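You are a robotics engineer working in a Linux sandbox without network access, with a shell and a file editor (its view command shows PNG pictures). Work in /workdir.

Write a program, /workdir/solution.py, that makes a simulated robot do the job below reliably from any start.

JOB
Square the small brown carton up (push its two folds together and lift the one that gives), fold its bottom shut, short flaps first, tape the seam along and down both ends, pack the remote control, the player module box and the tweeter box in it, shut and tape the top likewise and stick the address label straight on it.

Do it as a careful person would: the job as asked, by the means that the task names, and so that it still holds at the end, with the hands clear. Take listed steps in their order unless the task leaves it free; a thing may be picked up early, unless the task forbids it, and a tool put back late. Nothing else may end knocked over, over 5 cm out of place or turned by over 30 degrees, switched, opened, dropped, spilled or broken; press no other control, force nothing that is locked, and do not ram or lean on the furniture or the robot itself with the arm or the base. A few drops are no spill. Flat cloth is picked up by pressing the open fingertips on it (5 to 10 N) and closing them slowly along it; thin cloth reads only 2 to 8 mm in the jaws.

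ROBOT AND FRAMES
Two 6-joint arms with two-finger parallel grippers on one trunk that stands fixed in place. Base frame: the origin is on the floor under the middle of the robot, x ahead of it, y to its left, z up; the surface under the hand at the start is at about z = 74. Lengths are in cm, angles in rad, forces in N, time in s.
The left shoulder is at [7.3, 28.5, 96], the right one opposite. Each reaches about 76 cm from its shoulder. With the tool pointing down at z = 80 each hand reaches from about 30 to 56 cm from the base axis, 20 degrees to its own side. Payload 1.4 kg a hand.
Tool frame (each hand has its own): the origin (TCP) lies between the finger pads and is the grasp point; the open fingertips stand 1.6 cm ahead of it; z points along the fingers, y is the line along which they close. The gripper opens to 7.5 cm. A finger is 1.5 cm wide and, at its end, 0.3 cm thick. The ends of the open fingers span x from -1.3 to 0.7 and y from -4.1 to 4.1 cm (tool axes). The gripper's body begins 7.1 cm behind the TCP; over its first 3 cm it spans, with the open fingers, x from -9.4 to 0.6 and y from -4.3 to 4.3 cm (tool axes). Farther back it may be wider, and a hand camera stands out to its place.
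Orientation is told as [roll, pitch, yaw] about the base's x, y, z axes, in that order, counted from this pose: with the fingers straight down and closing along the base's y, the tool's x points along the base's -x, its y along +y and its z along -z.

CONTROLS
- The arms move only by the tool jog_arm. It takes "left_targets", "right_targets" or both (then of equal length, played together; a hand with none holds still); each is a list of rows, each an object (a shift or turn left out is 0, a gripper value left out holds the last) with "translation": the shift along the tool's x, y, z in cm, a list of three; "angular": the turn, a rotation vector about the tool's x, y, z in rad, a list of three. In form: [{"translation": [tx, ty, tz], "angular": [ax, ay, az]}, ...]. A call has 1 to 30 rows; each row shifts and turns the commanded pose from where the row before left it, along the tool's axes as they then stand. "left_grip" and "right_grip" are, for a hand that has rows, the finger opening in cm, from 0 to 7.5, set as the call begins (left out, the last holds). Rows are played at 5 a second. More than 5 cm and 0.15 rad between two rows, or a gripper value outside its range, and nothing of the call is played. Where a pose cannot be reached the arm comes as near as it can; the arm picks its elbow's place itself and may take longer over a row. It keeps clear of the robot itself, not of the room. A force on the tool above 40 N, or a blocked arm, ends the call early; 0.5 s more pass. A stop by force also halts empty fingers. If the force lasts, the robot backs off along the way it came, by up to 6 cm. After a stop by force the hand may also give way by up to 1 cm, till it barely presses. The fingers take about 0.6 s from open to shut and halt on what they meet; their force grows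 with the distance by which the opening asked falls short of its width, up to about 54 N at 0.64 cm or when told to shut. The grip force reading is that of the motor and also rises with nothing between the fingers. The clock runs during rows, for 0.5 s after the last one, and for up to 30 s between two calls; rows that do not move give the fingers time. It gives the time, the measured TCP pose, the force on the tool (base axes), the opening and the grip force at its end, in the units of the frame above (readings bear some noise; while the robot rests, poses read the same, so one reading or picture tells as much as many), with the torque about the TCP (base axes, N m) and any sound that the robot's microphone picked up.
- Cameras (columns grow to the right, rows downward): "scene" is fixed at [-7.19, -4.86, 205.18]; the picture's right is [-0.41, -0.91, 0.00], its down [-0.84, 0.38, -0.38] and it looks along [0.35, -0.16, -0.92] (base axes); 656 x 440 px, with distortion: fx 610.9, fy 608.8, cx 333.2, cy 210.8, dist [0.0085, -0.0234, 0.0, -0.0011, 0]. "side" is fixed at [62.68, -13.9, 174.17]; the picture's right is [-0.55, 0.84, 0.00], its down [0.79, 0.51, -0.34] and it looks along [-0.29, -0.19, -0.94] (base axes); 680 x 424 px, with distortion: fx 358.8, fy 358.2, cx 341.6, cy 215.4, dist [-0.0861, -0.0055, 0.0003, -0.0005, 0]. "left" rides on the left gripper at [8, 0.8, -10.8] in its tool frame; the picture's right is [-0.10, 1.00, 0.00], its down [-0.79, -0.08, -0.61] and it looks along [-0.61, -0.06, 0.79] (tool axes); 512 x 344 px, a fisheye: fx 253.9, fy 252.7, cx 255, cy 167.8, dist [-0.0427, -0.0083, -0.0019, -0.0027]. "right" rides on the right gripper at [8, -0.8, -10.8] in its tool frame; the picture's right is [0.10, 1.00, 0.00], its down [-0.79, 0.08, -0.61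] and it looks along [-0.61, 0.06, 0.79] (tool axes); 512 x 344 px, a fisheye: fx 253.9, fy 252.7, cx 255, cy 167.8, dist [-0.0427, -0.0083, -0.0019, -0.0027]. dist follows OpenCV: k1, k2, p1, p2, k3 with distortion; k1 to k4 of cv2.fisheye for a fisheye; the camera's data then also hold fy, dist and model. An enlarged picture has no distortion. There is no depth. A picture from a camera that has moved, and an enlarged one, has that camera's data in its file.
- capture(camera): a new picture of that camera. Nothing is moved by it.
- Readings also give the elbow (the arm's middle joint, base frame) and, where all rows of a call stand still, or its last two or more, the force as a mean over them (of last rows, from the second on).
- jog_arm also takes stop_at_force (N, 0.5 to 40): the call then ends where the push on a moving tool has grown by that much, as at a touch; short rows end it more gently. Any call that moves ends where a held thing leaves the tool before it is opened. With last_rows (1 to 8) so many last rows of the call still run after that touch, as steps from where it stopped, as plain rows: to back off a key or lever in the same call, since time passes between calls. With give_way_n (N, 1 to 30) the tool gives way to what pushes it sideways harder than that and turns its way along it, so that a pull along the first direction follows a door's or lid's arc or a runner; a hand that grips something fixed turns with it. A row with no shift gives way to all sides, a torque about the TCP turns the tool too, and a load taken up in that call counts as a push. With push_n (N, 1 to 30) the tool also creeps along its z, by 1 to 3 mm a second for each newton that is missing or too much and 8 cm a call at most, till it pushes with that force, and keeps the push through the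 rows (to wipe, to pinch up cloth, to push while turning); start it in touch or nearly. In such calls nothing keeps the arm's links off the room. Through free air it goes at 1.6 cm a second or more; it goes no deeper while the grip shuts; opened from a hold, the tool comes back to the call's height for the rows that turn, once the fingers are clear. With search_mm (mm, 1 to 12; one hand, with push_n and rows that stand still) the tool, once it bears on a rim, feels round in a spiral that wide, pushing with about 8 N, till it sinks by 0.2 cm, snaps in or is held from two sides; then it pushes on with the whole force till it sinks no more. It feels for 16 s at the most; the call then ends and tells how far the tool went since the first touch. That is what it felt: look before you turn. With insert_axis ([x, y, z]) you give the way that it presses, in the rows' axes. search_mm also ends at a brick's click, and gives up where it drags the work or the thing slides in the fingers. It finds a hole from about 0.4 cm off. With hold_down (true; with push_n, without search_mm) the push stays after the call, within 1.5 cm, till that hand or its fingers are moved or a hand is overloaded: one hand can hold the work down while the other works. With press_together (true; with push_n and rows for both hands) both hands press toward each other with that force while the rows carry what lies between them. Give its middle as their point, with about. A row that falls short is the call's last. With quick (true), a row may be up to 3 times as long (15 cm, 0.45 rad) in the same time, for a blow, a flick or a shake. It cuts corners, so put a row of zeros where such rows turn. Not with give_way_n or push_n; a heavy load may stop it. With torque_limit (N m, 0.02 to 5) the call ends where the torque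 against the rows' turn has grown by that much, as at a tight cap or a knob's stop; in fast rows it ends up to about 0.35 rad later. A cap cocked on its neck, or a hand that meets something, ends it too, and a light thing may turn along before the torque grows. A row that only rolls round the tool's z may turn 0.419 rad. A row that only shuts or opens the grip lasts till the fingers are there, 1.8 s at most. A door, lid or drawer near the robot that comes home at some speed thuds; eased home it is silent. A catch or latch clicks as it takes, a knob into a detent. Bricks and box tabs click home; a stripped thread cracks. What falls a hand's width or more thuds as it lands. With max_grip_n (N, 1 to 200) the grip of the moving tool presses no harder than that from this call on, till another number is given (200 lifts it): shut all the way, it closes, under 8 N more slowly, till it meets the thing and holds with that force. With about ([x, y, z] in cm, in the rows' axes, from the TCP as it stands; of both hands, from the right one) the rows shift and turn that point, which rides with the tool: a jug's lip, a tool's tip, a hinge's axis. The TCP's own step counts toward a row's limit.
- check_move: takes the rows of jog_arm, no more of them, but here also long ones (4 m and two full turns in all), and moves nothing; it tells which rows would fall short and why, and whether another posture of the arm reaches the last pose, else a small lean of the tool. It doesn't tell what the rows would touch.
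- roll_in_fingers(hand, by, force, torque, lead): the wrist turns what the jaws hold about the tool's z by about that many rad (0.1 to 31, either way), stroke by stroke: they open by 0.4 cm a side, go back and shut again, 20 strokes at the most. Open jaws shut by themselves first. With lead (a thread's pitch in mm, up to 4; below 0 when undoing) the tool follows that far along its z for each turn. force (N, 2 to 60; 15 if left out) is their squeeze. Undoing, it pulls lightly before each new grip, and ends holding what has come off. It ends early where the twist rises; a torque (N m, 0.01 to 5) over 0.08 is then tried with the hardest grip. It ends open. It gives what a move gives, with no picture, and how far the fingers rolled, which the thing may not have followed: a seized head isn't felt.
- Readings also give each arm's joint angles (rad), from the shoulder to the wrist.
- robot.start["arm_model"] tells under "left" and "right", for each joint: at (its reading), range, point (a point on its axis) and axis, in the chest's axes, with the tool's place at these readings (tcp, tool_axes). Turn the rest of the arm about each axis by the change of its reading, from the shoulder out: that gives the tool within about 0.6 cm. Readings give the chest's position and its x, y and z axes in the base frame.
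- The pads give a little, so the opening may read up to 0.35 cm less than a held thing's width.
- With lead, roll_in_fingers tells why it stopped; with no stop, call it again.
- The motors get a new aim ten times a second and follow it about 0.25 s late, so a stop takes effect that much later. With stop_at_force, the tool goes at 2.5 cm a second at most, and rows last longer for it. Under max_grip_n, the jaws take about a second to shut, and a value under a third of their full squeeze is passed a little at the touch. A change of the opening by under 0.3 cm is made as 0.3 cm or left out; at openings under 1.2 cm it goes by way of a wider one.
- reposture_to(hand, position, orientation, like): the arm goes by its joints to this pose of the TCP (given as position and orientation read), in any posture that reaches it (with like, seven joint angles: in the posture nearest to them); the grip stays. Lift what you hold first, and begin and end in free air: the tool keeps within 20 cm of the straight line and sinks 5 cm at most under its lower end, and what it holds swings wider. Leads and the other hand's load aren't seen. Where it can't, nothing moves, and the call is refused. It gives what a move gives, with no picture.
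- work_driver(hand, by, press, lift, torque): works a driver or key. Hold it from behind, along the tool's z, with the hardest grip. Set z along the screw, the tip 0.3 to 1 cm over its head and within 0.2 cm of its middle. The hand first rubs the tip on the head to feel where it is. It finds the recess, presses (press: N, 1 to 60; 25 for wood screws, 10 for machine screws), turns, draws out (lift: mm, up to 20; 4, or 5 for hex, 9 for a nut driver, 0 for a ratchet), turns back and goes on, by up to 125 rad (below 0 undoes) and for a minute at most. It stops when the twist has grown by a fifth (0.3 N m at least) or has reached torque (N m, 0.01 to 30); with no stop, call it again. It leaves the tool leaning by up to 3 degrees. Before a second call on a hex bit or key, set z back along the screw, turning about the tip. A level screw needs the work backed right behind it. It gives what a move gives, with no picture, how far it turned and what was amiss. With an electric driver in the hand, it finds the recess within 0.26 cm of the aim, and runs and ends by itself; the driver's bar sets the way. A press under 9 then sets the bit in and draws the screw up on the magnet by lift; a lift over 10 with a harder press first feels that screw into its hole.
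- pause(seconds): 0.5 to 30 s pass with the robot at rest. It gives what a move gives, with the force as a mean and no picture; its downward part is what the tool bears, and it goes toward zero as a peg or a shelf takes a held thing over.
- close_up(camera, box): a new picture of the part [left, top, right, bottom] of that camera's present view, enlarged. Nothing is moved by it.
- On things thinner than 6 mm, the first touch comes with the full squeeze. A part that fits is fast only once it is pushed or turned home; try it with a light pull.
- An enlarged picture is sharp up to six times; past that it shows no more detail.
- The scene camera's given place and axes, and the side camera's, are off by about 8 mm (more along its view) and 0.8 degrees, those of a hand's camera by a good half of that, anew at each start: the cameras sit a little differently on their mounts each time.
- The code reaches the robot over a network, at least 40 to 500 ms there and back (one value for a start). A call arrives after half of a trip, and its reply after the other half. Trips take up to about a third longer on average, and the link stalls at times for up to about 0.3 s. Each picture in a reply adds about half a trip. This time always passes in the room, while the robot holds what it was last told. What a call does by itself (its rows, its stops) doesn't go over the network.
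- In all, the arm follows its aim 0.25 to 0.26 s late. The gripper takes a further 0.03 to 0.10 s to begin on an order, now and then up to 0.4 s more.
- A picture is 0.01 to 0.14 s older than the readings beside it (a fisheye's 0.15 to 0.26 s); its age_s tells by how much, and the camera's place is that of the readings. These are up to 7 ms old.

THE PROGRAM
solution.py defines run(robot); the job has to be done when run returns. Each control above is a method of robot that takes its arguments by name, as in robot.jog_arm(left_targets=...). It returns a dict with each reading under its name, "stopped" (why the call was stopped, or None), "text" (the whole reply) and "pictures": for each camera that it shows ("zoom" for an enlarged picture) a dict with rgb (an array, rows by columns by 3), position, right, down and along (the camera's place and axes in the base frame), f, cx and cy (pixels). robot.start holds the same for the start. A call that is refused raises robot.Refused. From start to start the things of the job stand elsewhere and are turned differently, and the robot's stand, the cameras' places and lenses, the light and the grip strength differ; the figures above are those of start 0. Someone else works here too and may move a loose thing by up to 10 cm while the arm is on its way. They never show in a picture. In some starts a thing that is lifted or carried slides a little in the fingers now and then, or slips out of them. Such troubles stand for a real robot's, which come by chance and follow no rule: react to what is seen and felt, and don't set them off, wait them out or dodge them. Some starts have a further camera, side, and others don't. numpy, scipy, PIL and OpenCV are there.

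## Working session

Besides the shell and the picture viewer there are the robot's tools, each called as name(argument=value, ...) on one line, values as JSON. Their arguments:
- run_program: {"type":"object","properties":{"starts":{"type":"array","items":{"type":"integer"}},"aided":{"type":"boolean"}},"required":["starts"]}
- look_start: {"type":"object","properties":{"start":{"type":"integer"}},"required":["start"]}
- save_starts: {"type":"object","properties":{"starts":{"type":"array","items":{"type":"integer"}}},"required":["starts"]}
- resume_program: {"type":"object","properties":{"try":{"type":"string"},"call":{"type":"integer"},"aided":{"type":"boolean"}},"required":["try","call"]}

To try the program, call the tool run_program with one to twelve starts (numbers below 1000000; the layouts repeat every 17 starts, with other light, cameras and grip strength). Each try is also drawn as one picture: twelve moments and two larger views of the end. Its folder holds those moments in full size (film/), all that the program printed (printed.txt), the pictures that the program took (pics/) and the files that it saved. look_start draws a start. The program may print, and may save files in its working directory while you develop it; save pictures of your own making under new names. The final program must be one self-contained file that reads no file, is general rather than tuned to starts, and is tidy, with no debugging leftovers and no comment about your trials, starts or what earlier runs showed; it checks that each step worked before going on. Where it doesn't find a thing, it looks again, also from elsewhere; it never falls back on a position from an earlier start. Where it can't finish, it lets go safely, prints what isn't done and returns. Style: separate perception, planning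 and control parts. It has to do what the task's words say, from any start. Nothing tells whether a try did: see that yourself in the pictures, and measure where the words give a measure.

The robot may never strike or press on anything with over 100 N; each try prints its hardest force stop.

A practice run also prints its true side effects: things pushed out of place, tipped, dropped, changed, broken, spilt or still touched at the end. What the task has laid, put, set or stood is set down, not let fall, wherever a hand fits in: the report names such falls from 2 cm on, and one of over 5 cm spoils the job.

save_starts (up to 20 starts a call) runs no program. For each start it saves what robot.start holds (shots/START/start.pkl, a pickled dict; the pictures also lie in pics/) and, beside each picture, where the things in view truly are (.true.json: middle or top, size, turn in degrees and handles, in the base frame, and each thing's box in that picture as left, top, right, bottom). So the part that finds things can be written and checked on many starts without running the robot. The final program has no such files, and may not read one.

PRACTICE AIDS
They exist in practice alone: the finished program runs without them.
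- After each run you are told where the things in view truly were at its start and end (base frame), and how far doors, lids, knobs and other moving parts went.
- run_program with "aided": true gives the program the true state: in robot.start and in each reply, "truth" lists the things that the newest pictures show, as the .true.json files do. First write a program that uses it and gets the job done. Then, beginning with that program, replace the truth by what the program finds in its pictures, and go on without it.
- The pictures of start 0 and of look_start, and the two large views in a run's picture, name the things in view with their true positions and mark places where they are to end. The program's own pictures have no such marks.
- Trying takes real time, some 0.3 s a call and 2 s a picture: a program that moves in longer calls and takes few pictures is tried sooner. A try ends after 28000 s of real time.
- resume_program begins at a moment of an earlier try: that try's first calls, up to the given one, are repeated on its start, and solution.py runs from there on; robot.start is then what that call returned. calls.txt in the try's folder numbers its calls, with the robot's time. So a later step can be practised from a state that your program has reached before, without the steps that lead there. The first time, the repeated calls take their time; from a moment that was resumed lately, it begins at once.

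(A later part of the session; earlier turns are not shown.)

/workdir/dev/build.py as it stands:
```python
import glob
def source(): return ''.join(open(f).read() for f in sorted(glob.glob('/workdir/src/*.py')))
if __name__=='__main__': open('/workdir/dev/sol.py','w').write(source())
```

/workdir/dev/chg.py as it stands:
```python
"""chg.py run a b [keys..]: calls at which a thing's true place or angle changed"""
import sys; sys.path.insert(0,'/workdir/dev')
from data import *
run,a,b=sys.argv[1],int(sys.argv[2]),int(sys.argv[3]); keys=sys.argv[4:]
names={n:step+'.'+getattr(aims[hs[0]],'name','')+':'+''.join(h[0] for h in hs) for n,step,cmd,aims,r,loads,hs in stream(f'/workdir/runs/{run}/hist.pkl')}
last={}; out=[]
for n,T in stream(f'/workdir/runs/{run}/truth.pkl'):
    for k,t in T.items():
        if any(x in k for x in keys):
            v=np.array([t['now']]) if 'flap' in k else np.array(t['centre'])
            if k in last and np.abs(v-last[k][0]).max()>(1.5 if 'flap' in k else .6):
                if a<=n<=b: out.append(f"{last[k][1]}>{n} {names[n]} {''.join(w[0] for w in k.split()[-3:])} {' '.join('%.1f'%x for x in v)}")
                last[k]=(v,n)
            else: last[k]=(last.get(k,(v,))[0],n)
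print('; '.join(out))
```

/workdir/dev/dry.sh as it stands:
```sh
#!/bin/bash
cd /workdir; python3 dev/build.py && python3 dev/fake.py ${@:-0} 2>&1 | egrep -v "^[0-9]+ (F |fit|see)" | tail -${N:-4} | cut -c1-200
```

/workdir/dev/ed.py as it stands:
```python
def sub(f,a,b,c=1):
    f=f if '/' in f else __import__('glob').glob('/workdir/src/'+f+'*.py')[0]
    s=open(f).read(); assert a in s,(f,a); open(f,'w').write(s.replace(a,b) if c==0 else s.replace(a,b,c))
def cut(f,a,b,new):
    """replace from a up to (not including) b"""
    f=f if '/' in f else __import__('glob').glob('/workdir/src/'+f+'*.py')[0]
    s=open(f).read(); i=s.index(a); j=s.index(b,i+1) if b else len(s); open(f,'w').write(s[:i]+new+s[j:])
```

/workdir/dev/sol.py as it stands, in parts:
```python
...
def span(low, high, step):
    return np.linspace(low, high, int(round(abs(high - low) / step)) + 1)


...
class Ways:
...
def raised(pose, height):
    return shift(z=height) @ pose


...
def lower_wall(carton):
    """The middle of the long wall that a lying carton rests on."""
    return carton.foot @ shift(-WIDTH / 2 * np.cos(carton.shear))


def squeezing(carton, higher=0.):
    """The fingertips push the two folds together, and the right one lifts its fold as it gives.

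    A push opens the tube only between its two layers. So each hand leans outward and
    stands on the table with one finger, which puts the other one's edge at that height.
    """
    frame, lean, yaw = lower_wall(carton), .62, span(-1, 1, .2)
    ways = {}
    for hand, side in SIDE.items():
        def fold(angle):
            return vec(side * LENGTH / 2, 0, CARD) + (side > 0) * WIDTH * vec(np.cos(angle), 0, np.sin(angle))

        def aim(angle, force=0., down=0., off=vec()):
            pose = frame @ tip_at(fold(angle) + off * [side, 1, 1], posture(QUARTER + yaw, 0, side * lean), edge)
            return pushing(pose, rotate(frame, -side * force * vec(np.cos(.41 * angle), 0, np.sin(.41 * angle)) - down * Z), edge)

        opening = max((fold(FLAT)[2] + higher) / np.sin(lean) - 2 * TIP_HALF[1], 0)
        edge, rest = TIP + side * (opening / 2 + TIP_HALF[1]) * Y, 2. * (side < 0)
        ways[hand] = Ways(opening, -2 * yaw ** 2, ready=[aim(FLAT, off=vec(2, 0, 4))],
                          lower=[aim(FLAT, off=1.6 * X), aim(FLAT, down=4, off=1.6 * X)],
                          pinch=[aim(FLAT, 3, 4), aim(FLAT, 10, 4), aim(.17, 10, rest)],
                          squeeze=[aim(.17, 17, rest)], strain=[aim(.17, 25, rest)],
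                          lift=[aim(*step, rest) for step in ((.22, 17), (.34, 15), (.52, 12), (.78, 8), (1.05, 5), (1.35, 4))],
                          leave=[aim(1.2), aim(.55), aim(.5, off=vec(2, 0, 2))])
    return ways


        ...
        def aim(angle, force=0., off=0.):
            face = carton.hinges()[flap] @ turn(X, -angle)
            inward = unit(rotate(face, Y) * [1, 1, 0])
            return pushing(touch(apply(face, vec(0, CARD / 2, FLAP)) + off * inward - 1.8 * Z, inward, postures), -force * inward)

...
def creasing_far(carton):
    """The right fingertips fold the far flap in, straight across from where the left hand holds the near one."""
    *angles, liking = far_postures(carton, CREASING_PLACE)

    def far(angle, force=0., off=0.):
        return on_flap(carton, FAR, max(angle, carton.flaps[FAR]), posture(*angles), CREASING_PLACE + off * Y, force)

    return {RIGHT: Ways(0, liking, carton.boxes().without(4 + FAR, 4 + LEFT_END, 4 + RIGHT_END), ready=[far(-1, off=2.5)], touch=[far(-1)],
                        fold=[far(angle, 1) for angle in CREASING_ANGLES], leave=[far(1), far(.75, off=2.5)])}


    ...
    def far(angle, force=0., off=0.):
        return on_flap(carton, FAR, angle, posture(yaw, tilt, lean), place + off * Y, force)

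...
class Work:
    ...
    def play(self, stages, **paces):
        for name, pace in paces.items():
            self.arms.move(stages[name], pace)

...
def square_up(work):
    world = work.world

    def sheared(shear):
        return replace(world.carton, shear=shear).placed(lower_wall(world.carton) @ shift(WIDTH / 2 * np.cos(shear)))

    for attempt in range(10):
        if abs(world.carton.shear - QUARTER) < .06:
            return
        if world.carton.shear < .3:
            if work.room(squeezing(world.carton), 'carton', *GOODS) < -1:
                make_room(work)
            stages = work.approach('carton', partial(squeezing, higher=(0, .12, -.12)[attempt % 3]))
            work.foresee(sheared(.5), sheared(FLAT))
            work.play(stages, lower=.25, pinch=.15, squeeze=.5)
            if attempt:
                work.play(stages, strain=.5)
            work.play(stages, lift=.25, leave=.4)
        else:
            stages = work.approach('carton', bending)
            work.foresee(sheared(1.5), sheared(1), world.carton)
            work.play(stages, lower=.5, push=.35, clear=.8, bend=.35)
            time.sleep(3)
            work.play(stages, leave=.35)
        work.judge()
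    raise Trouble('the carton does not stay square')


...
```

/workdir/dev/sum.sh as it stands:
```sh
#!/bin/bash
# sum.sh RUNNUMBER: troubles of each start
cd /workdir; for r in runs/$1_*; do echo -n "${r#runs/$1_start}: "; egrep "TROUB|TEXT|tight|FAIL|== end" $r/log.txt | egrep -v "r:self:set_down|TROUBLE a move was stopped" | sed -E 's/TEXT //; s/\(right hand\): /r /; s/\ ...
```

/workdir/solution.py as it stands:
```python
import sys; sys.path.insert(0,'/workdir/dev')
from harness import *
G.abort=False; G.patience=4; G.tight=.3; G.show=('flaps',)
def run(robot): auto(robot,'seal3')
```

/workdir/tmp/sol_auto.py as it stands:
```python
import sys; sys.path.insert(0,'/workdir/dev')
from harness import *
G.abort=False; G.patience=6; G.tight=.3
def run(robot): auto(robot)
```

```bash
cd /workdir && cat > tmp/e1.py <<'E'
import sys; sys.path.insert(0,'/workdir/dev')
from ed import *
sub('d2_plans','def squeezing(carton, higher=0.):','def squeezing(carton, higher=0., most=17):')
sub('d2_plans','''                          squeeze=[aim(.17, 17, rest)], strain=[aim(.17, 25, rest)],
                          lift=[aim(*step, rest) for step in ((.22, 17), (.34, 15), (.52, 12), (.78, 8), (1.05, 5), (1.35, 4))],
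''','''                          squeeze=[aim(.17, 17, rest)], lift=[aim(angle, force, rest) for angle, force in rise],
''')
sub('d2_plans','''    frame, lean, yaw = lower_wall(carton), .62, span(-1, 1, .2)
''','''    frame, lean, yaw = lower_wall(carton), .62, span(-1, 1, .2)
    rise = [(.17, most)] * 3 * (most > 17) + [(.22, 17), (.34, 15), (.52, 12), (.78, 8), (1.05, 5), (1.35, 4)]
''')
sub('g3_carton','''partial(squeezing, higher=(0, .12, -.12)[attempt % 3]))''','''partial(squeezing, higher=(0, .12, -.12)[attempt % 3], most=24 if attempt else 17))''')
sub('g3_carton','''            work.play(stages, lower=.25, pinch=.15, squeeze=.5)
            if attempt:
                work.play(stages, strain=.5)
            work.play(stages, lift=.25, leave=.4)
''','''            work.play(stages, lower=.25, pinch=.15, squeeze=.5, lift=.25, leave=.4)
''')
sub('d2_plans','leave=[far(1), far(.75, off=2.5)])}','leave=[far(1), raised(far(.6, off=2.5).pose, 1.5)])}')
E
python3 tmp/e1.py && python3 dev/build.py && python3 tmp/unused.py | head -5; python3 dev/chg.py 084_start327 0 2000 leaflet; python3 dev/chg.py 084_start338 0 2000 feeder;  dev/sum.sh 084 | egrep "^(327|338)"
```

```text
unused ['_', 'run']
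dups []
attrs []
match ['score']
undefined set()
22>554 pack1.:r cl 59.6 -47.5 87.3
215>216 room.leave:lr lf 52.5 -12.6 77.7
327: 259 TROUBLE the roller slips off the lid seal:3229 lay_strip:3193 start_strip:3186;1005 stop 13 r SLIP;1069 == end t=1651 cpu=238;
338: 199 TROUBLE the flat carton does not come to its place make_room:2895;548 stop 7 r SLIP;578 TROUBLE the hands have no room at the tape gun seal:3217 ready_gun:3144 shift_gun:3125 approach:;1230 == end t=1748 cpu=434;
```

```bash
cd /workdir && cp solution.py tmp/stub_seal3.py && cp tmp/sol_auto.py solution.py && (timeout 500 dev/dry.sh 0); cp tmp/stub_seal3.py solution.py
```

```text
325 == seal4 t=823 cpu=67
351 == label t=909 cpu=71
370 == clear t=959 cpu=73
371 == end t=960 cpu=73
```

resume_program(try="084_start330", call=713, aided=true)

```text
start 330: the program ran to its end; ended at 1235 s after 209 calls; force stops 0; side effects: none; picture: runs/085_start330/film.png
truly, at the start (base frame, cm): small brown carton middle [23.8, -21.7, 74.2], turned -123.0 degrees; remote control middle [48.5, -17.2, 74.9], turned -143.0 degrees; small brown carton inside top [20.3, -19.4, 81.3], turned -123.0 degrees; player module box middle [49.4, 7.7, 75.4], turned -43.0 degrees; tweeter box middle [33.3, -6.3, 75.8], turned 35.0 degrees; address label middle [52.7, -6.1, 81.5], turned -136.0 degrees; small brown carton front top flap middle [30.9, -26.3, 74.2], turned to 0.0 degrees (shut 90.0, open 0.0); small brown carton left top flap middle [32.2, -23.6, 74.8], turned to 0.0 degrees (shut 90.0, open 0.0); small brown carton back top flap middle [23.2, -38.0, 75.1], turned to 0.0 degrees (shut 90.0, open 0.0); small brown carton left wall middle [25.5, -19.2, 74.8], turned to 2.0 degrees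 (shut 90.0, open 0.0); small brown carton back wall middle [16.2, -33.5, 75.1], turned to 178.0 degrees (shut 90.0, open 0.0); carton leaflet middle [50.6, -45.7, 87.3], turned -127.0 degrees; small brown carton left bottom flap middle [18.8, -14.9, 74.8], turned to 0.0 degrees (shut 90.0, open 0.0); small brown carton front bottom flap middle [16.8, -17.2, 74.2], turned to 0.0 degrees (shut 90.0, open 0.0); small brown carton back bottom flap middle [9.2, -28.9, 75.1], turned to 0.0 degrees (shut 90.0, open 0.0); label feeder middle [55.0, -8.5, 77.7], turned -136.0 degrees
truly, at the end (base frame, cm): small brown carton middle [27.4, -20.4, 79.0], turned 83.0 degrees; remote control middle [36.8, -21.3, 75.7], turned 172.0 degrees; small brown carton inside top [34.5, -21.3, 74.8], turned 83.0 degrees; player module box middle [32.3, -19.3, 76.1], turned 77.0 degrees; tweeter box middle [36.7, -25.9, 78.4], turned -97.0 degrees; address label middle [52.7, -6.1, 81.5], turned -136.0 degrees; small brown carton right top flap middle [35.3, -14.7, 83.4], turned to 90.0 degrees (shut 90.0, open 0.0); small brown carton left top flap middle [33.7, -27.8, 83.4], turned to 90.0 degrees (shut 90.0, open 0.0); small brown carton right wall middle [35.8, -11.1, 79.0], turned to 89.5 degrees (shut 90.0, open 0.0); small brown carton left wall middle [33.3, -31.3, 79.0], turned to 89.5 degrees (shut 90.0, open 0.0); small brown carton front top flap middle [30.9, -20.8, 83.8], turned to 90.3 degrees (shut 90.0, open 0.0); small brown carton back top flap middle [38.1, -21.6, 83.8], turned to 90.3 degrees (shut 90.0, open 0.0); small brown carton right bottom flap middle [35.3, -14.7, 74.5], turned to 89.7 degrees (shut 90.0, open 0.0); small brown carton left bottom flap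 middle [33.7, -27.8, 74.5], turned to 89.7 degrees (shut 90.0, open 0.0); small brown carton back wall middle [41.7, -22.0, 79.0], turned to 90.5 degrees (shut 90.0, open 0.0); label feeder middle [55.0, -8.5, 77.7], turned -136.0 degrees
truly, parts that move: small brown carton front top flap turns from 90 (shut) to 0 (open) degrees: 0 at the start, -12.8 to 90.4 on the way, 90.3 at the end; small brown carton left top flap turns from 90 (shut) to 0 (open) degrees: 0 at the start, 0 to 115.4 on the way, 90 at the end; small brown carton back top flap turns from 90 (shut) to 0 (open) degrees: 0 at the start, -19.5 to 90.3 on the way, 90.3 at the end; small brown carton left wall turns from 90 (shut) to 0 (open) degrees: 2 at the start, 2 to 135 on the way, 89.5 at the end; small brown carton back wall turns from 90 (shut) to 0 (open) degrees: 178 at the start, 45 to 178 on the way, 90.5 at the end; small brown carton left bottom flap turns from 90 (shut) to 0 (open) degrees: 0 at the start, -9 to 127.9 on the way, 89.7 at the end; small brown carton front bottom flap turns from 90 (shut) to 0 (open) degrees: 0 at the start, -0.5 to 90.4 on the way, 90 at the end; small brown carton back bottom flap turns from 90 (shut) to 0 (open) degrees: 0 at the start, -11.1 to 90.3 on the way, 90 at the end
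```

```bash
cd /workdir; cut -c1-170 runs/085_start330/log.txt; python3 dev/chg.py 085_start330 713 830 "front top" "back top" | cut -c1-1500; python3 dev/chg.py 085_start330 713 930 "right wall" | cut -c1-800
```

```text
713 == seal3 t=966 cpu=1
719 flaps [4 2 1 -0] true [3 1 0 0]
756 flaps [-0 3 -1 -0] true [-2 1 -4 -2]
756 TROUBLE the short flaps jam on the edges of a long one seal:3231 tuck:3059
766 flaps [-1 2 -2 -1] true [-2 1 -4 -2]
799 flaps [-2 60 -4 107] true [-2 60 -4 113]
841 flaps [32 87 24 85] true [32 87 24 85]
873 flaps [90 90 90 90] true [90 90 90 90]
892 held tape [0 -0.2] -3.00 [1.5 -0.2 0]
895 lineup -1.15 true -1.18
916 flaps [90 90 90 90] true [90 90 90 90]
922 done r.rr.rr.s [34.5 -21.2 5] y83 r-90
922 == end t=1234 cpu=42
744>745 seal3.lower:lr btf -2.4; 745>746 seal3.:lr ftf -6.8; 745>746 seal3.:lr btf -11.6; 747>748 seal3.:lr ftf -10.9; 747>748 seal3.:lr btf -16.6; 748>749 seal3.:lr btf -18.3; 750>751 seal3.:lr ftf -12.8; 751>752 seal3.leave:lr ftf -1.7; 751>752 seal3.leave:lr btf -3.8; 813>814 seal3.start:l ftf 41.1; 814>815 seal3.leave:r btf -5.5; 815>816 seal3.finish:l ftf 58.6; 817>822 seal3.touch:r btf -3.1; 822>823 seal3.:lr btf 15.7; 823>824 seal3.:lr btf 17.8; 824>825 seal3.:lr btf 33.7; 825>826 seal3.:lr btf 44.0
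737>738 seal3.ready:lr Crw 34.9 -10.6 79.0; 776>777 seal3.slide:lr Crw 36.7 -11.4 79.0; 834>835 seal3.back:lr Crw 35.8 -11.1 79.0
```

```bash
cd /workdir; python3 dev/build.py; cp dev/sol.py solution.py; cp dev/sol.py tmp/sol_v3.py; grep -n -i -E "truth|open\(|pickle|print\(|debug|TODO|imwrite|\bstart [0-9]|earlier run|practice" solution.py | cut -c1-160; head -40 solution.py; wc -l solution.py; grep -n "^ *#" solution.py | grep -v "====" | cut -c1-170
```

```text
2041:def footprint(calibration, ways, numbers):
2833:    set_aside(work, hindrance, footprint(work.calibration, ways, numbers) + work_zone(work.spot))
3382:            print(f'Stopped because {trouble}. Not done: ' + '; '.join(what for what, _ in STEPS[number:]) + '.')
"""Square up, fold, tape, pack and label the small brown carton with two arms.

Lengths are in cm, angles in rad, forces in N. A pose is a 4x4 matrix, and most
functions take whole stacks of them. The parts of the program are

    geometry and models   shapes and sizes of the robot and of the things
    perception            finds the things in pictures and calibrates the arms
    planning              chooses places, hand postures and ways between them
    control               drives the soft arms along planned ways
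    the job               the steps in their order, each with its check
"""
import re
import time
from contextlib import suppress
from dataclasses import dataclass, field, replace
from functools import partial
from itertools import product

import cv2
import numpy as np
from scipy import ndimage
from scipy.linalg import block_diag
from scipy.spatial.transform import Rotation

# =============================================================================
# Geometry
# =============================================================================

X, Y, Z = np.eye(3)
QUARTER = np.pi / 2


def vec(x=0., y=0., z=0.):
    return np.stack(np.broadcast_arrays(x, y, z), -1).astype(float)


def norm(v):
    return np.sqrt(np.einsum('...i,...i', v, v))


3383 solution.py
26:# Geometry
168:# Model of the robot
177:# The joints: swing, shoulder, elbow, wrist pitch, wrist yaw, roll.
181:# The elbow is kept from stretching fully.
186:# The links bend too, unseen by the motors, by this share of what the joints give.
195:# Balls (x, y, z, radius) that cover the arm, each in the frame of its link.
271:    # The readings are zeroed so that, in this posture, the joint offsets do not displace the TCP.
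329:# Models of the things
411:# The tape gun's x runs from its handle to its roller, its z out of the red hub.
421:# The things to pack: their sizes, with the jaws closing along y, and their colours.
433:# The label's x runs from its free end onto the feeder.
437:# The leaflet leans back, toward its y, from its lower edge.
441:# How a thing can come to rest after a fall, as poses of its foot on the table.
442:# A box may lie on its side, and the gun may stand on either edge or lie hub down.
484:# Perception: cameras and their calibration
554:# The least and the greatest warmth, yellowness and lightness, counted from the table's.
565:# How much colder card looks the deeper it is in the shade.
648:# Perception: searching the table for things by their colours and shapes
763:# Perception: fitting the outline of a thing to pictures
770:# An open finger's end as the hand's camera sees it, in the tool's frame.
963:# Perception: taking pictures, and what is known of the room
1032:# Perception: recognising the things
1048:# For each thing: its pattern in each way of resting, its colour, and its boxes of that colour as a function of its place.
1285:# Planning: hand postures, and clear ways between them
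1289:# The nearer a part of the finger is to its tip, the closer it may come to things.
1474:# Planning: what the hands do to the carton
1847:# Planning: what the hands do to the other things
1925:# How far across the carton and how high in it each thing goes, in the order of packing.
2002:# Planning: where on the table to work
2006:# Where the carton is laid down when it is turned over, from the work spot: as a rule, and where room is scarce.
2008:# The angles that the strokes reach, as a rule, when the carton is turned end for end.
2244:# Control
2248:# Friction keeps a joint this far behind its command.
2481:# The job: seeing, planning and moving put together
2713:# The job: finding the things and calibrating the arms
2750:# The job: taking things and putting them down
2858:# The job: squaring the carton up and turning it
3044:# The job: shutting and taping
3047:# How the upper flaps come to rest when they are let go, after each step of shutting them.
3239:# The job: packing and labelling
3335:# The job: its steps in their order
```

run_program(starts=[400,401,402,403,404,405,406,407,408,409,410,411])

```text
start 400: the program ran to its end; ended at 1209 s after 944 calls; force stops 0; side effects: none; picture: runs/086_start400/film.png
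truly, at the start (base frame, cm): small brown carton middle [28.5, 2.3, 74.2], turned -72.0 degrees; remote control middle [39.7, 21.6, 74.9], turned -40.0 degrees; small brown carton inside top [24.5, 1.0, 81.3], turned -72.0 degrees; player module box middle [23.8, 25.6, 75.4], turned 112.0 degrees; tweeter box middle [32.1, 33.9, 75.8], turned -91.0 degrees; address label middle [44.6, 37.2, 81.5], turned -62.0 degrees; small brown carton left wall middle [27.6, 5.2, 74.8], turned to 2.0 degrees (shut 90.0, open 0.0); small brown carton left bottom flap middle [20.0, 2.7, 74.8], turned to 0.0 degrees (shut 90.0, open 0.0); small brown carton front bottom flap middle [20.5, -0.3, 74.2], turned to 0.0 degrees (shut 90.0, open 0.0); small brown carton back wall middle [32.9, -11.0, 75.1], turned to 178.0 degrees (shut 90.0, open 0.0); small brown carton back bottom flap middle [24.9, -13.6, 75.1], turned to 0.0 degrees (shut 90.0, open 0.0); small brown carton left top flap middle [35.2, 7.7, 74.8], turned to 0.0 degrees (shut 90.0, open 0.0); small brown carton front top flap middle [36.5, 4.9, 74.2], turned to 0.0 degrees (shut 90.0, open 0.0); small brown carton back top flap middle [40.9, -8.3, 75.1], turned to 0.0 degrees (shut 90.0, open 0.0); label feeder middle [47.5, 38.8, 77.7], turned -62.0 degrees; carton leaflet middle [66.4, -3.6, 87.3], turned -80.0 degrees
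truly, at the end (base frame, cm): small brown carton middle [47.3, -15.8, 79.0], turned -91.0 degrees; address label middle [36.5, -15.6, 84.0], turned 179.0 degrees; small brown carton back top flap middle [36.5, -15.9, 83.8], turned to 90.3 degrees (shut 90.0, open 0.0); small brown carton right top flap middle [40.0, -22.4, 83.4], turned to 90.0 degrees (shut 90.0, open 0.0); small brown carton front top flap middle [43.7, -15.8, 83.8], turned to 90.3 degrees (shut 90.0, open 0.0); small brown carton back wall middle [32.9, -15.8, 79.0], turned to 90.7 degrees (shut 90.0, open 0.0); small brown carton left top flap middle [40.2, -9.2, 83.4], turned to 90.0 degrees (shut 90.0, open 0.0); small brown carton right wall middle [40.0, -26.0, 79.0], turned to 89.3 degrees (shut 90.0, open 0.0); small brown carton left wall middle [40.2, -5.6, 79.0], turned to 89.3 degrees (shut 90.0, open 0.0); red tape gun middle [38.0, -47.7, 76.9], turned 33.0 degrees; carton leaflet middle [66.4, -3.6, 87.3], turned -80.0 degrees; label feeder middle [47.5, 38.8, 77.7], turned -62.0 degrees
truly, parts that move: small brown carton left wall turns from 90 (shut) to 0 (open) degrees: 2 at the start, 2 to 135 on the way, 89.3 at the end; small brown carton left bottom flap turns from 90 (shut) to 0 (open) degrees: 0 at the start, 0 to 124.6 on the way, 89.7 at the end; small brown carton front bottom flap turns from 90 (shut) to 0 (open) degrees: 0 at the start, -0.4 to 90.4 on the way, 90 at the end; small brown carton back wall turns from 90 (shut) to 0 (open) degrees: 178 at the start, 45 to 178 on the way, 90.7 at the end; small brown carton back bottom flap turns from 90 (shut) to 0 (open) degrees: 0 at the start, -12.5 to 90.4 on the way, 90 at the end; small brown carton left top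 flap turns from 90 (shut) to 0 (open) degrees: 0 at the start, 0 to 116.8 on the way, 90 at the end; small brown carton front top flap turns from 90 (shut) to 0 (open) degrees: 0 at the start, -0.1 to 90.3 on the way, 90.3 at the end; small brown carton back top flap turns from 90 (shut) to 0 (open) degrees: 0 at the start, -12.2 to 90.4 on the way, 90.3 at the end

start 401: the program ran to its end; ended at 1378 s after 949 calls; force stops 0; side effects: none; picture: runs/086_start401/film.png
truly, at the start (base frame, cm): small brown carton middle [33.8, -22.2, 74.2], turned -132.0 degrees; remote control middle [37.9, -3.1, 74.9], turned -157.0 degrees; small brown carton inside top [30.7, -19.4, 81.3], turned -132.0 degrees; player module box middle [41.9, 11.6, 75.4], turned -128.0 degrees; tweeter box middle [58.4, 5.3, 75.8], turned 177.0 degrees; address label middle [67.4, -4.7, 81.5], turned -148.0 degrees; small brown carton left wall middle [35.8, -19.9, 74.8], turned to 2.0 degrees (shut 90.0, open 0.0); small brown carton left top flap middle [41.8, -25.3, 74.8], turned to 0.0 degrees (shut 90.0, open 0.0); small brown carton front top flap middle [40.1, -27.8, 74.2], turned to 0.0 degrees (shut 90.0, open 0.0); small brown carton left bottom flap middle [29.9, -14.6, 74.8], turned to 0.0 degrees (shut 90.0, open 0.0); small brown carton back wall middle [24.5, -32.6, 75.1], turned to 178.0 degrees (shut 90.0, open 0.0); small brown carton front bottom flap middle [27.6, -16.6, 74.2], turned to 0.0 degrees (shut 90.0, open 0.0); small brown carton back top flap middle [30.7, -38.2, 75.1], turned to 0.0 degrees (shut 90.0, open 0.0); small brown carton back bottom flap middle [18.2, -27.0, 75.1], turned to 0.0 degrees (shut 90.0, open 0.0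); small brown carton right wall middle [22.4, -34.8, 74.4], turned to 2.0 degrees (shut 90.0, open 0.0); small brown carton right top flap middle [28.4, -40.2, 74.4], turned to -0.0 degrees (shut 90.0, open 0.0)
truly, at the end (base frame, cm): small brown carton middle [47.2, -15.9, 79.0], turned -91.0 degrees; address label middle [36.4, -16.1, 84.0], turned 178.0 degrees; small brown carton back top flap middle [36.4, -15.8, 83.8], turned to 90.3 degrees (shut 90.0, open 0.0); small brown carton right top flap middle [40.0, -22.4, 83.4], turned to 90.0 degrees (shut 90.0, open 0.0); small brown carton front top flap middle [43.6, -15.8, 83.8], turned to 90.3 degrees (shut 90.0, open 0.0); small brown carton back wall middle [32.8, -15.7, 79.0], turned to 90.1 degrees (shut 90.0, open 0.0); small brown carton left top flap middle [40.1, -9.2, 83.4], turned to 90.0 degrees (shut 90.0, open 0.0); small brown carton right wall middle [39.9, -26.0, 79.0], turned to 89.9 degrees (shut 90.0, open 0.0); small brown carton back bottom flap middle [36.4, -15.8, 74.2], turned to 90.0 degrees (shut 90.0, open 0.0); small brown carton left wall middle [40.1, -5.6, 79.0], turned to 89.9 degrees (shut 90.0, open 0.0); carton leaflet middle [58.6, -45.5, 87.3], turned -125.0 degrees
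truly, parts that move: small brown carton left wall turns from 90 (shut) to 0 (open) degrees: 2 at the start, 2 to 135 on the way, 89.9 at the end; small brown carton left top flap turns from 90 (shut) to 0 (open) degrees: 0 at the start, 0 to 113.4 on the way, 90 at the end; small brown carton front top flap turns from 90 (shut) to 0 (open) degrees: 0 at the start, -1.3 to 90.4 on the way, 90.3 at the end; small brown carton left bottom flap turns from 90 (shut) to 0 (open) degrees: 0 at the start, 0 to 118.8 on the way, 89.7 at the end; small brown carton back wall turns from 90 (shut) to 0 (open) degrees: 178 at the start, 45 to 178 on the way, 90.1 at the end; small brown carton front bottom flap turns from 90 (shut) to 0 (open) degrees: 0 at the start, -1.8 to 90.4 on the way, 90 at the end; small brown carton back top flap turns from 90 (shut) to 0 (open) degrees: 0 at the start, -12.6 to 90.4 on the way, 90.3 at the end; small brown carton back bottom flap turns from 90 (shut) to 0 (open) degrees: 0 at the start, -10.8 to 90.4 on the way, 90 at the end

start 402: the program ran to its end; ended at 1476 s after 930 calls; force stops 0; side effects: none; picture: runs/086_start402/film.png
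truly, at the start (base frame, cm): remote control middle [55.8, -10.2, 74.9], turned 41.0 degrees; small brown carton inside top [30.2, -15.6, 81.3], turned -138.0 degrees; player module box middle [39.9, -0.5, 75.4], turned 134.0 degrees; tweeter box middle [55.5, 10.3, 75.8], turned -46.0 degrees; address label middle [63.5, -2.1, 81.5], turned -119.0 degrees; small brown carton back wall middle [22.7, -28.2, 75.1], turned to 178.0 degrees (shut 90.0, open 0.0); small brown carton left wall middle [35.2, -16.7, 74.8], turned to 2.0 degrees (shut 90.0, open 0.0); small brown carton front top flap middle [38.7, -24.9, 74.2], turned to 0.0 degrees (shut 90.0, open 0.0); small brown carton back top flap middle [28.3, -34.4, 75.1], turned to 0.0 degrees (shut 90.0, open 0.0); small brown carton left top flap middle [40.6, -22.6, 74.8], turned to 0.0 degrees (shut 90.0, open 0.0); small brown carton right wall middle [20.4, -30.2, 74.4], turned to 2.0 degrees (shut 90.0, open 0.0); small brown carton right top flap middle [25.8, -36.1, 74.4], turned to -0.0 degrees (shut 90.0, open 0.0); small brown carton front bottom flap middle [27.4, -12.5, 74.2], turned to 0.0 degrees (shut 90.0, open 0.0); small brown carton back bottom flap middle [17.0, -22.0, 75.1], turned to 0.0 degrees (shut 90.0, open 0.0); small brown carton left bottom flap middle [29.8, -10.8, 74.8], turned to 0.0 degrees (shut 90.0, open 0.0); carton leaflet middle [49.6, -54.7, 87.3], turned -124.0 degrees
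truly, at the end (base frame, cm): small brown carton middle [47.2, -13.7, 79.0], turned -91.0 degrees; address label middle [36.5, -13.6, 84.0], turned -179.0 degrees; small brown carton back top flap middle [36.4, -13.7, 83.8], turned to 90.3 degrees (shut 90.0, open 0.0); small brown carton right top flap middle [39.9, -20.3, 83.4], turned to 90.0 degrees (shut 90.0, open 0.0); small brown carton front top flap middle [43.6, -13.7, 83.8], turned to 90.3 degrees (shut 90.0, open 0.0); small brown carton back wall middle [32.8, -13.6, 79.0], turned to 90.7 degrees (shut 90.0, open 0.0); small brown carton left top flap middle [40.1, -7.1, 83.4], turned to 90.0 degrees (shut 90.0, open 0.0); small brown carton right wall middle [39.8, -23.9, 79.0], turned to 89.3 degrees (shut 90.0, open 0.0); small brown carton back bottom flap middle [36.4, -13.7, 74.2], turned to 90.0 degrees (shut 90.0, open 0.0); small brown carton left wall middle [40.1, -3.5, 79.0], turned to 89.3 degrees (shut 90.0, open 0.0)
truly, parts that move: small brown carton back wall turns from 90 (shut) to 0 (open) degrees: 178 at the start, 45 to 178 on the way, 90.7 at the end; small brown carton left wall turns from 90 (shut) to 0 (open) degrees: 2 at the start, 2 to 135 on the way, 89.3 at the end; small brown carton front top flap turns from 90 (shut) to 0 (open) degrees: 0 at the start, -1.2 to 90.4 on the way, 90.3 at the end; small brown carton back top flap turns from 90 (shut) to 0 (open) degrees: 0 at the start, -12.5 to 90.4 on the way, 90.3 at the end; small brown carton left top flap turns from 90 (shut) to 0 (open) degrees: 0 at the start, 0 to 115.6 on the way, 90 at the end; small brown carton right wall turns from 90 (shut) to 0 (open) degrees: 2 at the start, 2 to 135 on the way, 89.3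 at the end; small brown carton right top flap turns from 90 (shut) to 0 (open) degrees: -0 at the start, -0.1 to 106.3 on the way, 90 at the end; small brown carton front bottom flap turns from 90 (shut) to 0 (open) degrees: 0 at the start, -0.8 to 90.4 on the way, 90 at the end

start 403: the program ran to its end; ended at 1657 s after 1073 calls; force stops 2, the hardest at 40 N; side effects: none; picture: runs/086_start403/film.png
truly, at the start (base frame, cm): remote control middle [46.0, 34.4, 74.9], turned -169.0 degrees; small brown carton inside top [45.6, 2.7, 81.3], turned -110.0 degrees; player module box middle [35.8, 23.0, 75.4], turned 163.0 degrees; tweeter box middle [35.4, 35.7, 75.8], turned 145.0 degrees; address label middle [55.7, 22.3, 81.5], turned -79.0 degrees; small brown carton back bottom flap middle [37.0, -9.1, 75.1], turned to 0.0 degrees (shut 90.0, open 0.0); small brown carton front bottom flap middle [41.7, 4.1, 74.2], turned to 0.0 degrees (shut 90.0, open 0.0); small brown carton left bottom flap middle [43.1, 6.8, 74.8], turned to 0.0 degrees (shut 90.0, open 0.0); small brown carton back wall middle [44.9, -11.9, 75.1], turned to 178.0 degrees (shut 90.0, open 0.0); small brown carton left wall middle [50.6, 4.1, 74.8], turned to 2.0 degrees (shut 90.0, open 0.0); small brown carton back top flap middle [52.8, -14.7, 75.1], turned to 0.0 degrees (shut 90.0, open 0.0); label feeder middle [58.9, 22.9, 77.7], turned -79.0 degrees; small brown carton front top flap middle [57.5, -1.5, 74.2], turned to 0.0 degrees (shut 90.0, open 0.0); small brown carton left top flap middle [58.2, 1.4, 74.8], turned to 0.0 degrees (shut 90.0, open 0.0); red tape gun middle [39.8, -39.8, 76.9], turned 7.0 degrees
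truly, at the end (base frame, cm): small brown carton middle [47.1, -15.9, 79.0], turned -91.0 degrees; address label middle [36.5, -15.3, 84.0], turned 179.0 degrees; small brown carton back top flap middle [36.3, -15.8, 83.8], turned to 90.3 degrees (shut 90.0, open 0.0); small brown carton right top flap middle [39.8, -22.4, 83.4], turned to 90.0 degrees (shut 90.0, open 0.0); small brown carton front top flap middle [43.5, -15.8, 83.8], turned to 90.2 degrees (shut 90.0, open 0.0); small brown carton back wall middle [32.7, -15.7, 79.0], turned to 90.5 degrees (shut 90.0, open 0.0); small brown carton left top flap middle [40.0, -9.2, 83.4], turned to 90.0 degrees (shut 90.0, open 0.0); small brown carton right wall middle [39.8, -26.0, 79.0], turned to 89.5 degrees (shut 90.0, open 0.0); small brown carton left wall middle [40.1, -5.6, 79.0], turned to 89.5 degrees (shut 90.0, open 0.0); red tape gun middle [49.4, -50.6, 76.9], turned 37.0 degrees
truly, parts that move: small brown carton back bottom flap turns from 90 (shut) to 0 (open) degrees: 0 at the start, -11.8 to 90.4 on the way, 90 at the end; small brown carton front bottom flap turns from 90 (shut) to 0 (open) degrees: 0 at the start, -0.6 to 90.4 on the way, 90 at the end; small brown carton left bottom flap turns from 90 (shut) to 0 (open) degrees: 0 at the start, 0 to 129.5 on the way, 89.7 at the end; small brown carton back wall turns from 90 (shut) to 0 (open) degrees: 178 at the start, 45 to 178 on the way, 90.5 at the end; small brown carton left wall turns from 90 (shut) to 0 (open) degrees: 2 at the start, 2 to 135 on the way, 89.5 at the end; small brown carton back top flap turns from 90 (shut) to 0 (open) degrees: 0 at the start, -11.5 to 90.4 on the way, 90.3 at the end; small brown carton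 front top flap turns from 90 (shut) to 0 (open) degrees: 0 at the start, -0.8 to 90.4 on the way, 90.2 at the end; small brown carton left top flap turns from 90 (shut) to 0 (open) degrees: 0 at the start, 0 to 121.8 on the way, 90 at the end

start 404: the program ran to its end; ended at 1329 s after 958 calls; force stops 0; side effects: none; picture: runs/086_start404/film.png
truly, at the start (base frame, cm): remote control middle [49.3, -3.3, 74.9], turned 35.0 degrees; small brown carton inside top [38.9, -20.3, 81.3], turned -116.0 degrees; player module box middle [54.9, 6.9, 75.4], turned 176.0 degrees; tweeter box middle [67.2, 10.1, 75.8], turned -76.0 degrees; address label middle [70.3, -0.8, 81.5], turned -118.0 degrees; small brown carton front bottom flap middle [35.2, -18.5, 74.2], turned to 0.0 degrees (shut 90.0, open 0.0); small brown carton left bottom flap middle [36.8, -15.9, 74.8], turned to 0.0 degrees (shut 90.0, open 0.0); small brown carton back bottom flap middle [29.1, -31.1, 75.1], turned to 0.0 degrees (shut 90.0, open 0.0); small brown carton left wall middle [44.0, -19.4, 74.8], turned to 2.0 degrees (shut 90.0, open 0.0); small brown carton back wall middle [36.6, -34.7, 75.1], turned to 178.0 degrees (shut 90.0, open 0.0); small brown carton left top flap middle [51.2, -22.9, 74.8], turned to 0.0 degrees (shut 90.0, open 0.0); small brown carton front top flap middle [50.3, -25.8, 74.2], turned to 0.0 degrees (shut 90.0, open 0.0); small brown carton back top flap middle [44.2, -38.4, 75.1], turned to 0.0 degrees (shut 90.0, open 0.0); red tape gun middle [17.7, -51.4, 76.9], turned -17.0 degrees; carton leaflet middle [52.1, -55.2, 87.3], turned -125.0 degrees
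truly, at the end (base frame, cm): small brown carton middle [47.1, -18.7, 79.0], turned -98.0 degrees; address label middle [36.3, -17.3, 84.0], turned 174.0 degrees; small brown carton back top flap middle [36.4, -17.5, 83.8], turned to 90.3 degrees (shut 90.0, open 0.0); small brown carton right top flap middle [39.1, -24.4, 83.4], turned to 90.0 degrees (shut 90.0, open 0.0); small brown carton front top flap middle [43.6, -18.2, 83.8], turned to 90.3 degrees (shut 90.0, open 0.0); small brown carton back wall middle [32.8, -17.0, 79.0], turned to 90.9 degrees (shut 90.0, open 0.0); small brown carton left top flap middle [40.9, -11.3, 83.4], turned to 90.0 degrees (shut 90.0, open 0.0); small brown carton right wall middle [38.6, -27.9, 79.0], turned to 89.1 degrees (shut 90.0, open 0.0); small brown carton left wall middle [41.3, -7.7, 79.0], turned to 89.1 degrees (shut 90.0, open 0.0); red tape gun middle [18.8, -49.9, 76.9], turned 8.0 degrees; carton leaflet middle [52.1, -55.2, 87.3], turned -125.0 degrees
truly, parts that move: small brown carton front bottom flap turns from 90 (shut) to 0 (open) degrees: 0 at the start, -0.7 to 90.3 on the way, 90 at the end; small brown carton left bottom flap turns from 90 (shut) to 0 (open) degrees: 0 at the start, 0 to 120.6 on the way, 89.7 at the end; small brown carton back bottom flap turns from 90 (shut) to 0 (open) degrees: 0 at the start, -11.5 to 90.4 on the way, 90 at the end; small brown carton left wall turns from 90 (shut) to 0 (open) degrees: 2 at the start, 2 to 135 on the way, 89.1 at the end; small brown carton back wall turns from 90 (shut) to 0 (open) degrees: 178 at the start, 45 to 178 on the way, 90.9 at the end; small brown carton left top flap turns from 90 (shut) to 0 (open) degrees: 0 at the start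, 0 to 118.5 on the way, 90 at the end; small brown carton front top flap turns from 90 (shut) to 0 (open) degrees: 0 at the start, -1.2 to 90.3 on the way, 90.3 at the end; small brown carton back top flap turns from 90 (shut) to 0 (open) degrees: 0 at the start, -12.3 to 90.4 on the way, 90.3 at the end

start 405: the program ran to its end; ended at 1419 s after 1015 calls; force stops 0; side effects: none; picture: runs/086_start405/film.png
truly, at the start (base frame, cm): remote control middle [44.6, -6.1, 74.9], turned 78.0 degrees; small brown carton inside top [34.0, -22.9, 81.3], turned -165.0 degrees; player module box middle [53.2, 7.0, 75.4], turned 43.0 degrees; tweeter box middle [56.1, -20.3, 75.8], turned 43.0 degrees; address label middle [67.5, -22.4, 81.5], turned -108.0 degrees; small brown carton back wall middle [21.6, -30.6, 75.1], turned to 178.0 degrees (shut 90.0, open 0.0); small brown carton back bottom flap middle [19.4, -22.5, 75.1], turned to 0.0 degrees (shut 90.0, open 0.0); small brown carton back top flap middle [23.8, -38.7, 75.1], turned to 0.0 degrees (shut 90.0, open 0.0); small brown carton right bottom flap middle [16.6, -23.7, 74.4], turned to -0.0 degrees (shut 90.0, open 0.0); small brown carton left wall middle [38.0, -26.1, 74.8], turned to 2.0 degrees (shut 90.0, open 0.0); small brown carton right top flap middle [20.8, -39.1, 74.4], turned to -0.0 degrees (shut 90.0, open 0.0); small brown carton front bottom flap middle [32.9, -18.8, 74.2], turned to 0.0 degrees (shut 90.0, open 0.0); small brown carton front top flap middle [37.3, -35.0, 74.2], turned to 0.0 degrees (shut 90.0, open 0.0); small brown carton left bottom flap middle [35.9, -18.4, 74.8], turned to 0.0 degrees (shut 90.0, open 0.0); small brown carton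 left top flap middle [40.1, -33.8, 74.8], turned to 0.0 degrees (shut 90.0, open 0.0); carton leaflet middle [52.1, -55.7, 87.3], turned -130.0 degrees
truly, at the end (base frame, cm): small brown carton middle [41.1, -17.9, 79.0], turned -94.0 degrees; address label middle [30.7, -17.5, 84.0], turned -6.0 degrees; small brown carton back top flap middle [30.4, -17.2, 83.8], turned to 90.3 degrees (shut 90.0, open 0.0); small brown carton right top flap middle [33.5, -24.0, 83.4], turned to 90.0 degrees (shut 90.0, open 0.0); small brown carton front top flap middle [37.6, -17.6, 83.8], turned to 90.3 degrees (shut 90.0, open 0.0); small brown carton back wall middle [26.8, -16.9, 79.0], turned to 90.4 degrees (shut 90.0, open 0.0); small brown carton left top flap middle [34.5, -10.8, 83.4], turned to 90.0 degrees (shut 90.0, open 0.0); small brown carton right wall middle [33.2, -27.6, 79.0], turned to 89.6 degrees (shut 90.0, open 0.0); small brown carton left wall middle [34.7, -7.2, 79.0], turned to 89.6 degrees (shut 90.0, open 0.0)
truly, parts that move: small brown carton back wall turns from 90 (shut) to 0 (open) degrees: 178 at the start, 45 to 178 on the way, 90.4 at the end; small brown carton back bottom flap turns from 90 (shut) to 0 (open) degrees: 0 at the start, -10.4 to 90.4 on the way, 90 at the end; small brown carton back top flap turns from 90 (shut) to 0 (open) degrees: 0 at the start, -11.7 to 90.4 on the way, 90.3 at the end; small brown carton right bottom flap turns from 90 (shut) to 0 (open) degrees: -0 at the start, -0.2 to 117.1 on the way, 89.7 at the end; small brown carton left wall turns from 90 (shut) to 0 (open) degrees: 2 at the start, 2 to 135 on the way, 89.6 at the end; small brown carton right top flap turns from 90 (shut) to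 0 (open) degrees: -0 at the start, -0.1 to 106.4 on the way, 90 at the end; small brown carton front bottom flap turns from 90 (shut) to 0 (open) degrees: 0 at the start, -1.5 to 90.4 on the way, 90 at the end; small brown carton front top flap turns from 90 (shut) to 0 (open) degrees: 0 at the start, -1.7 to 90.4 on the way, 90.3 at the end

start 406: the program ran to its end; ended at 1410 s after 984 calls; force stops 0; side effects: none; picture: runs/086_start406/film.png
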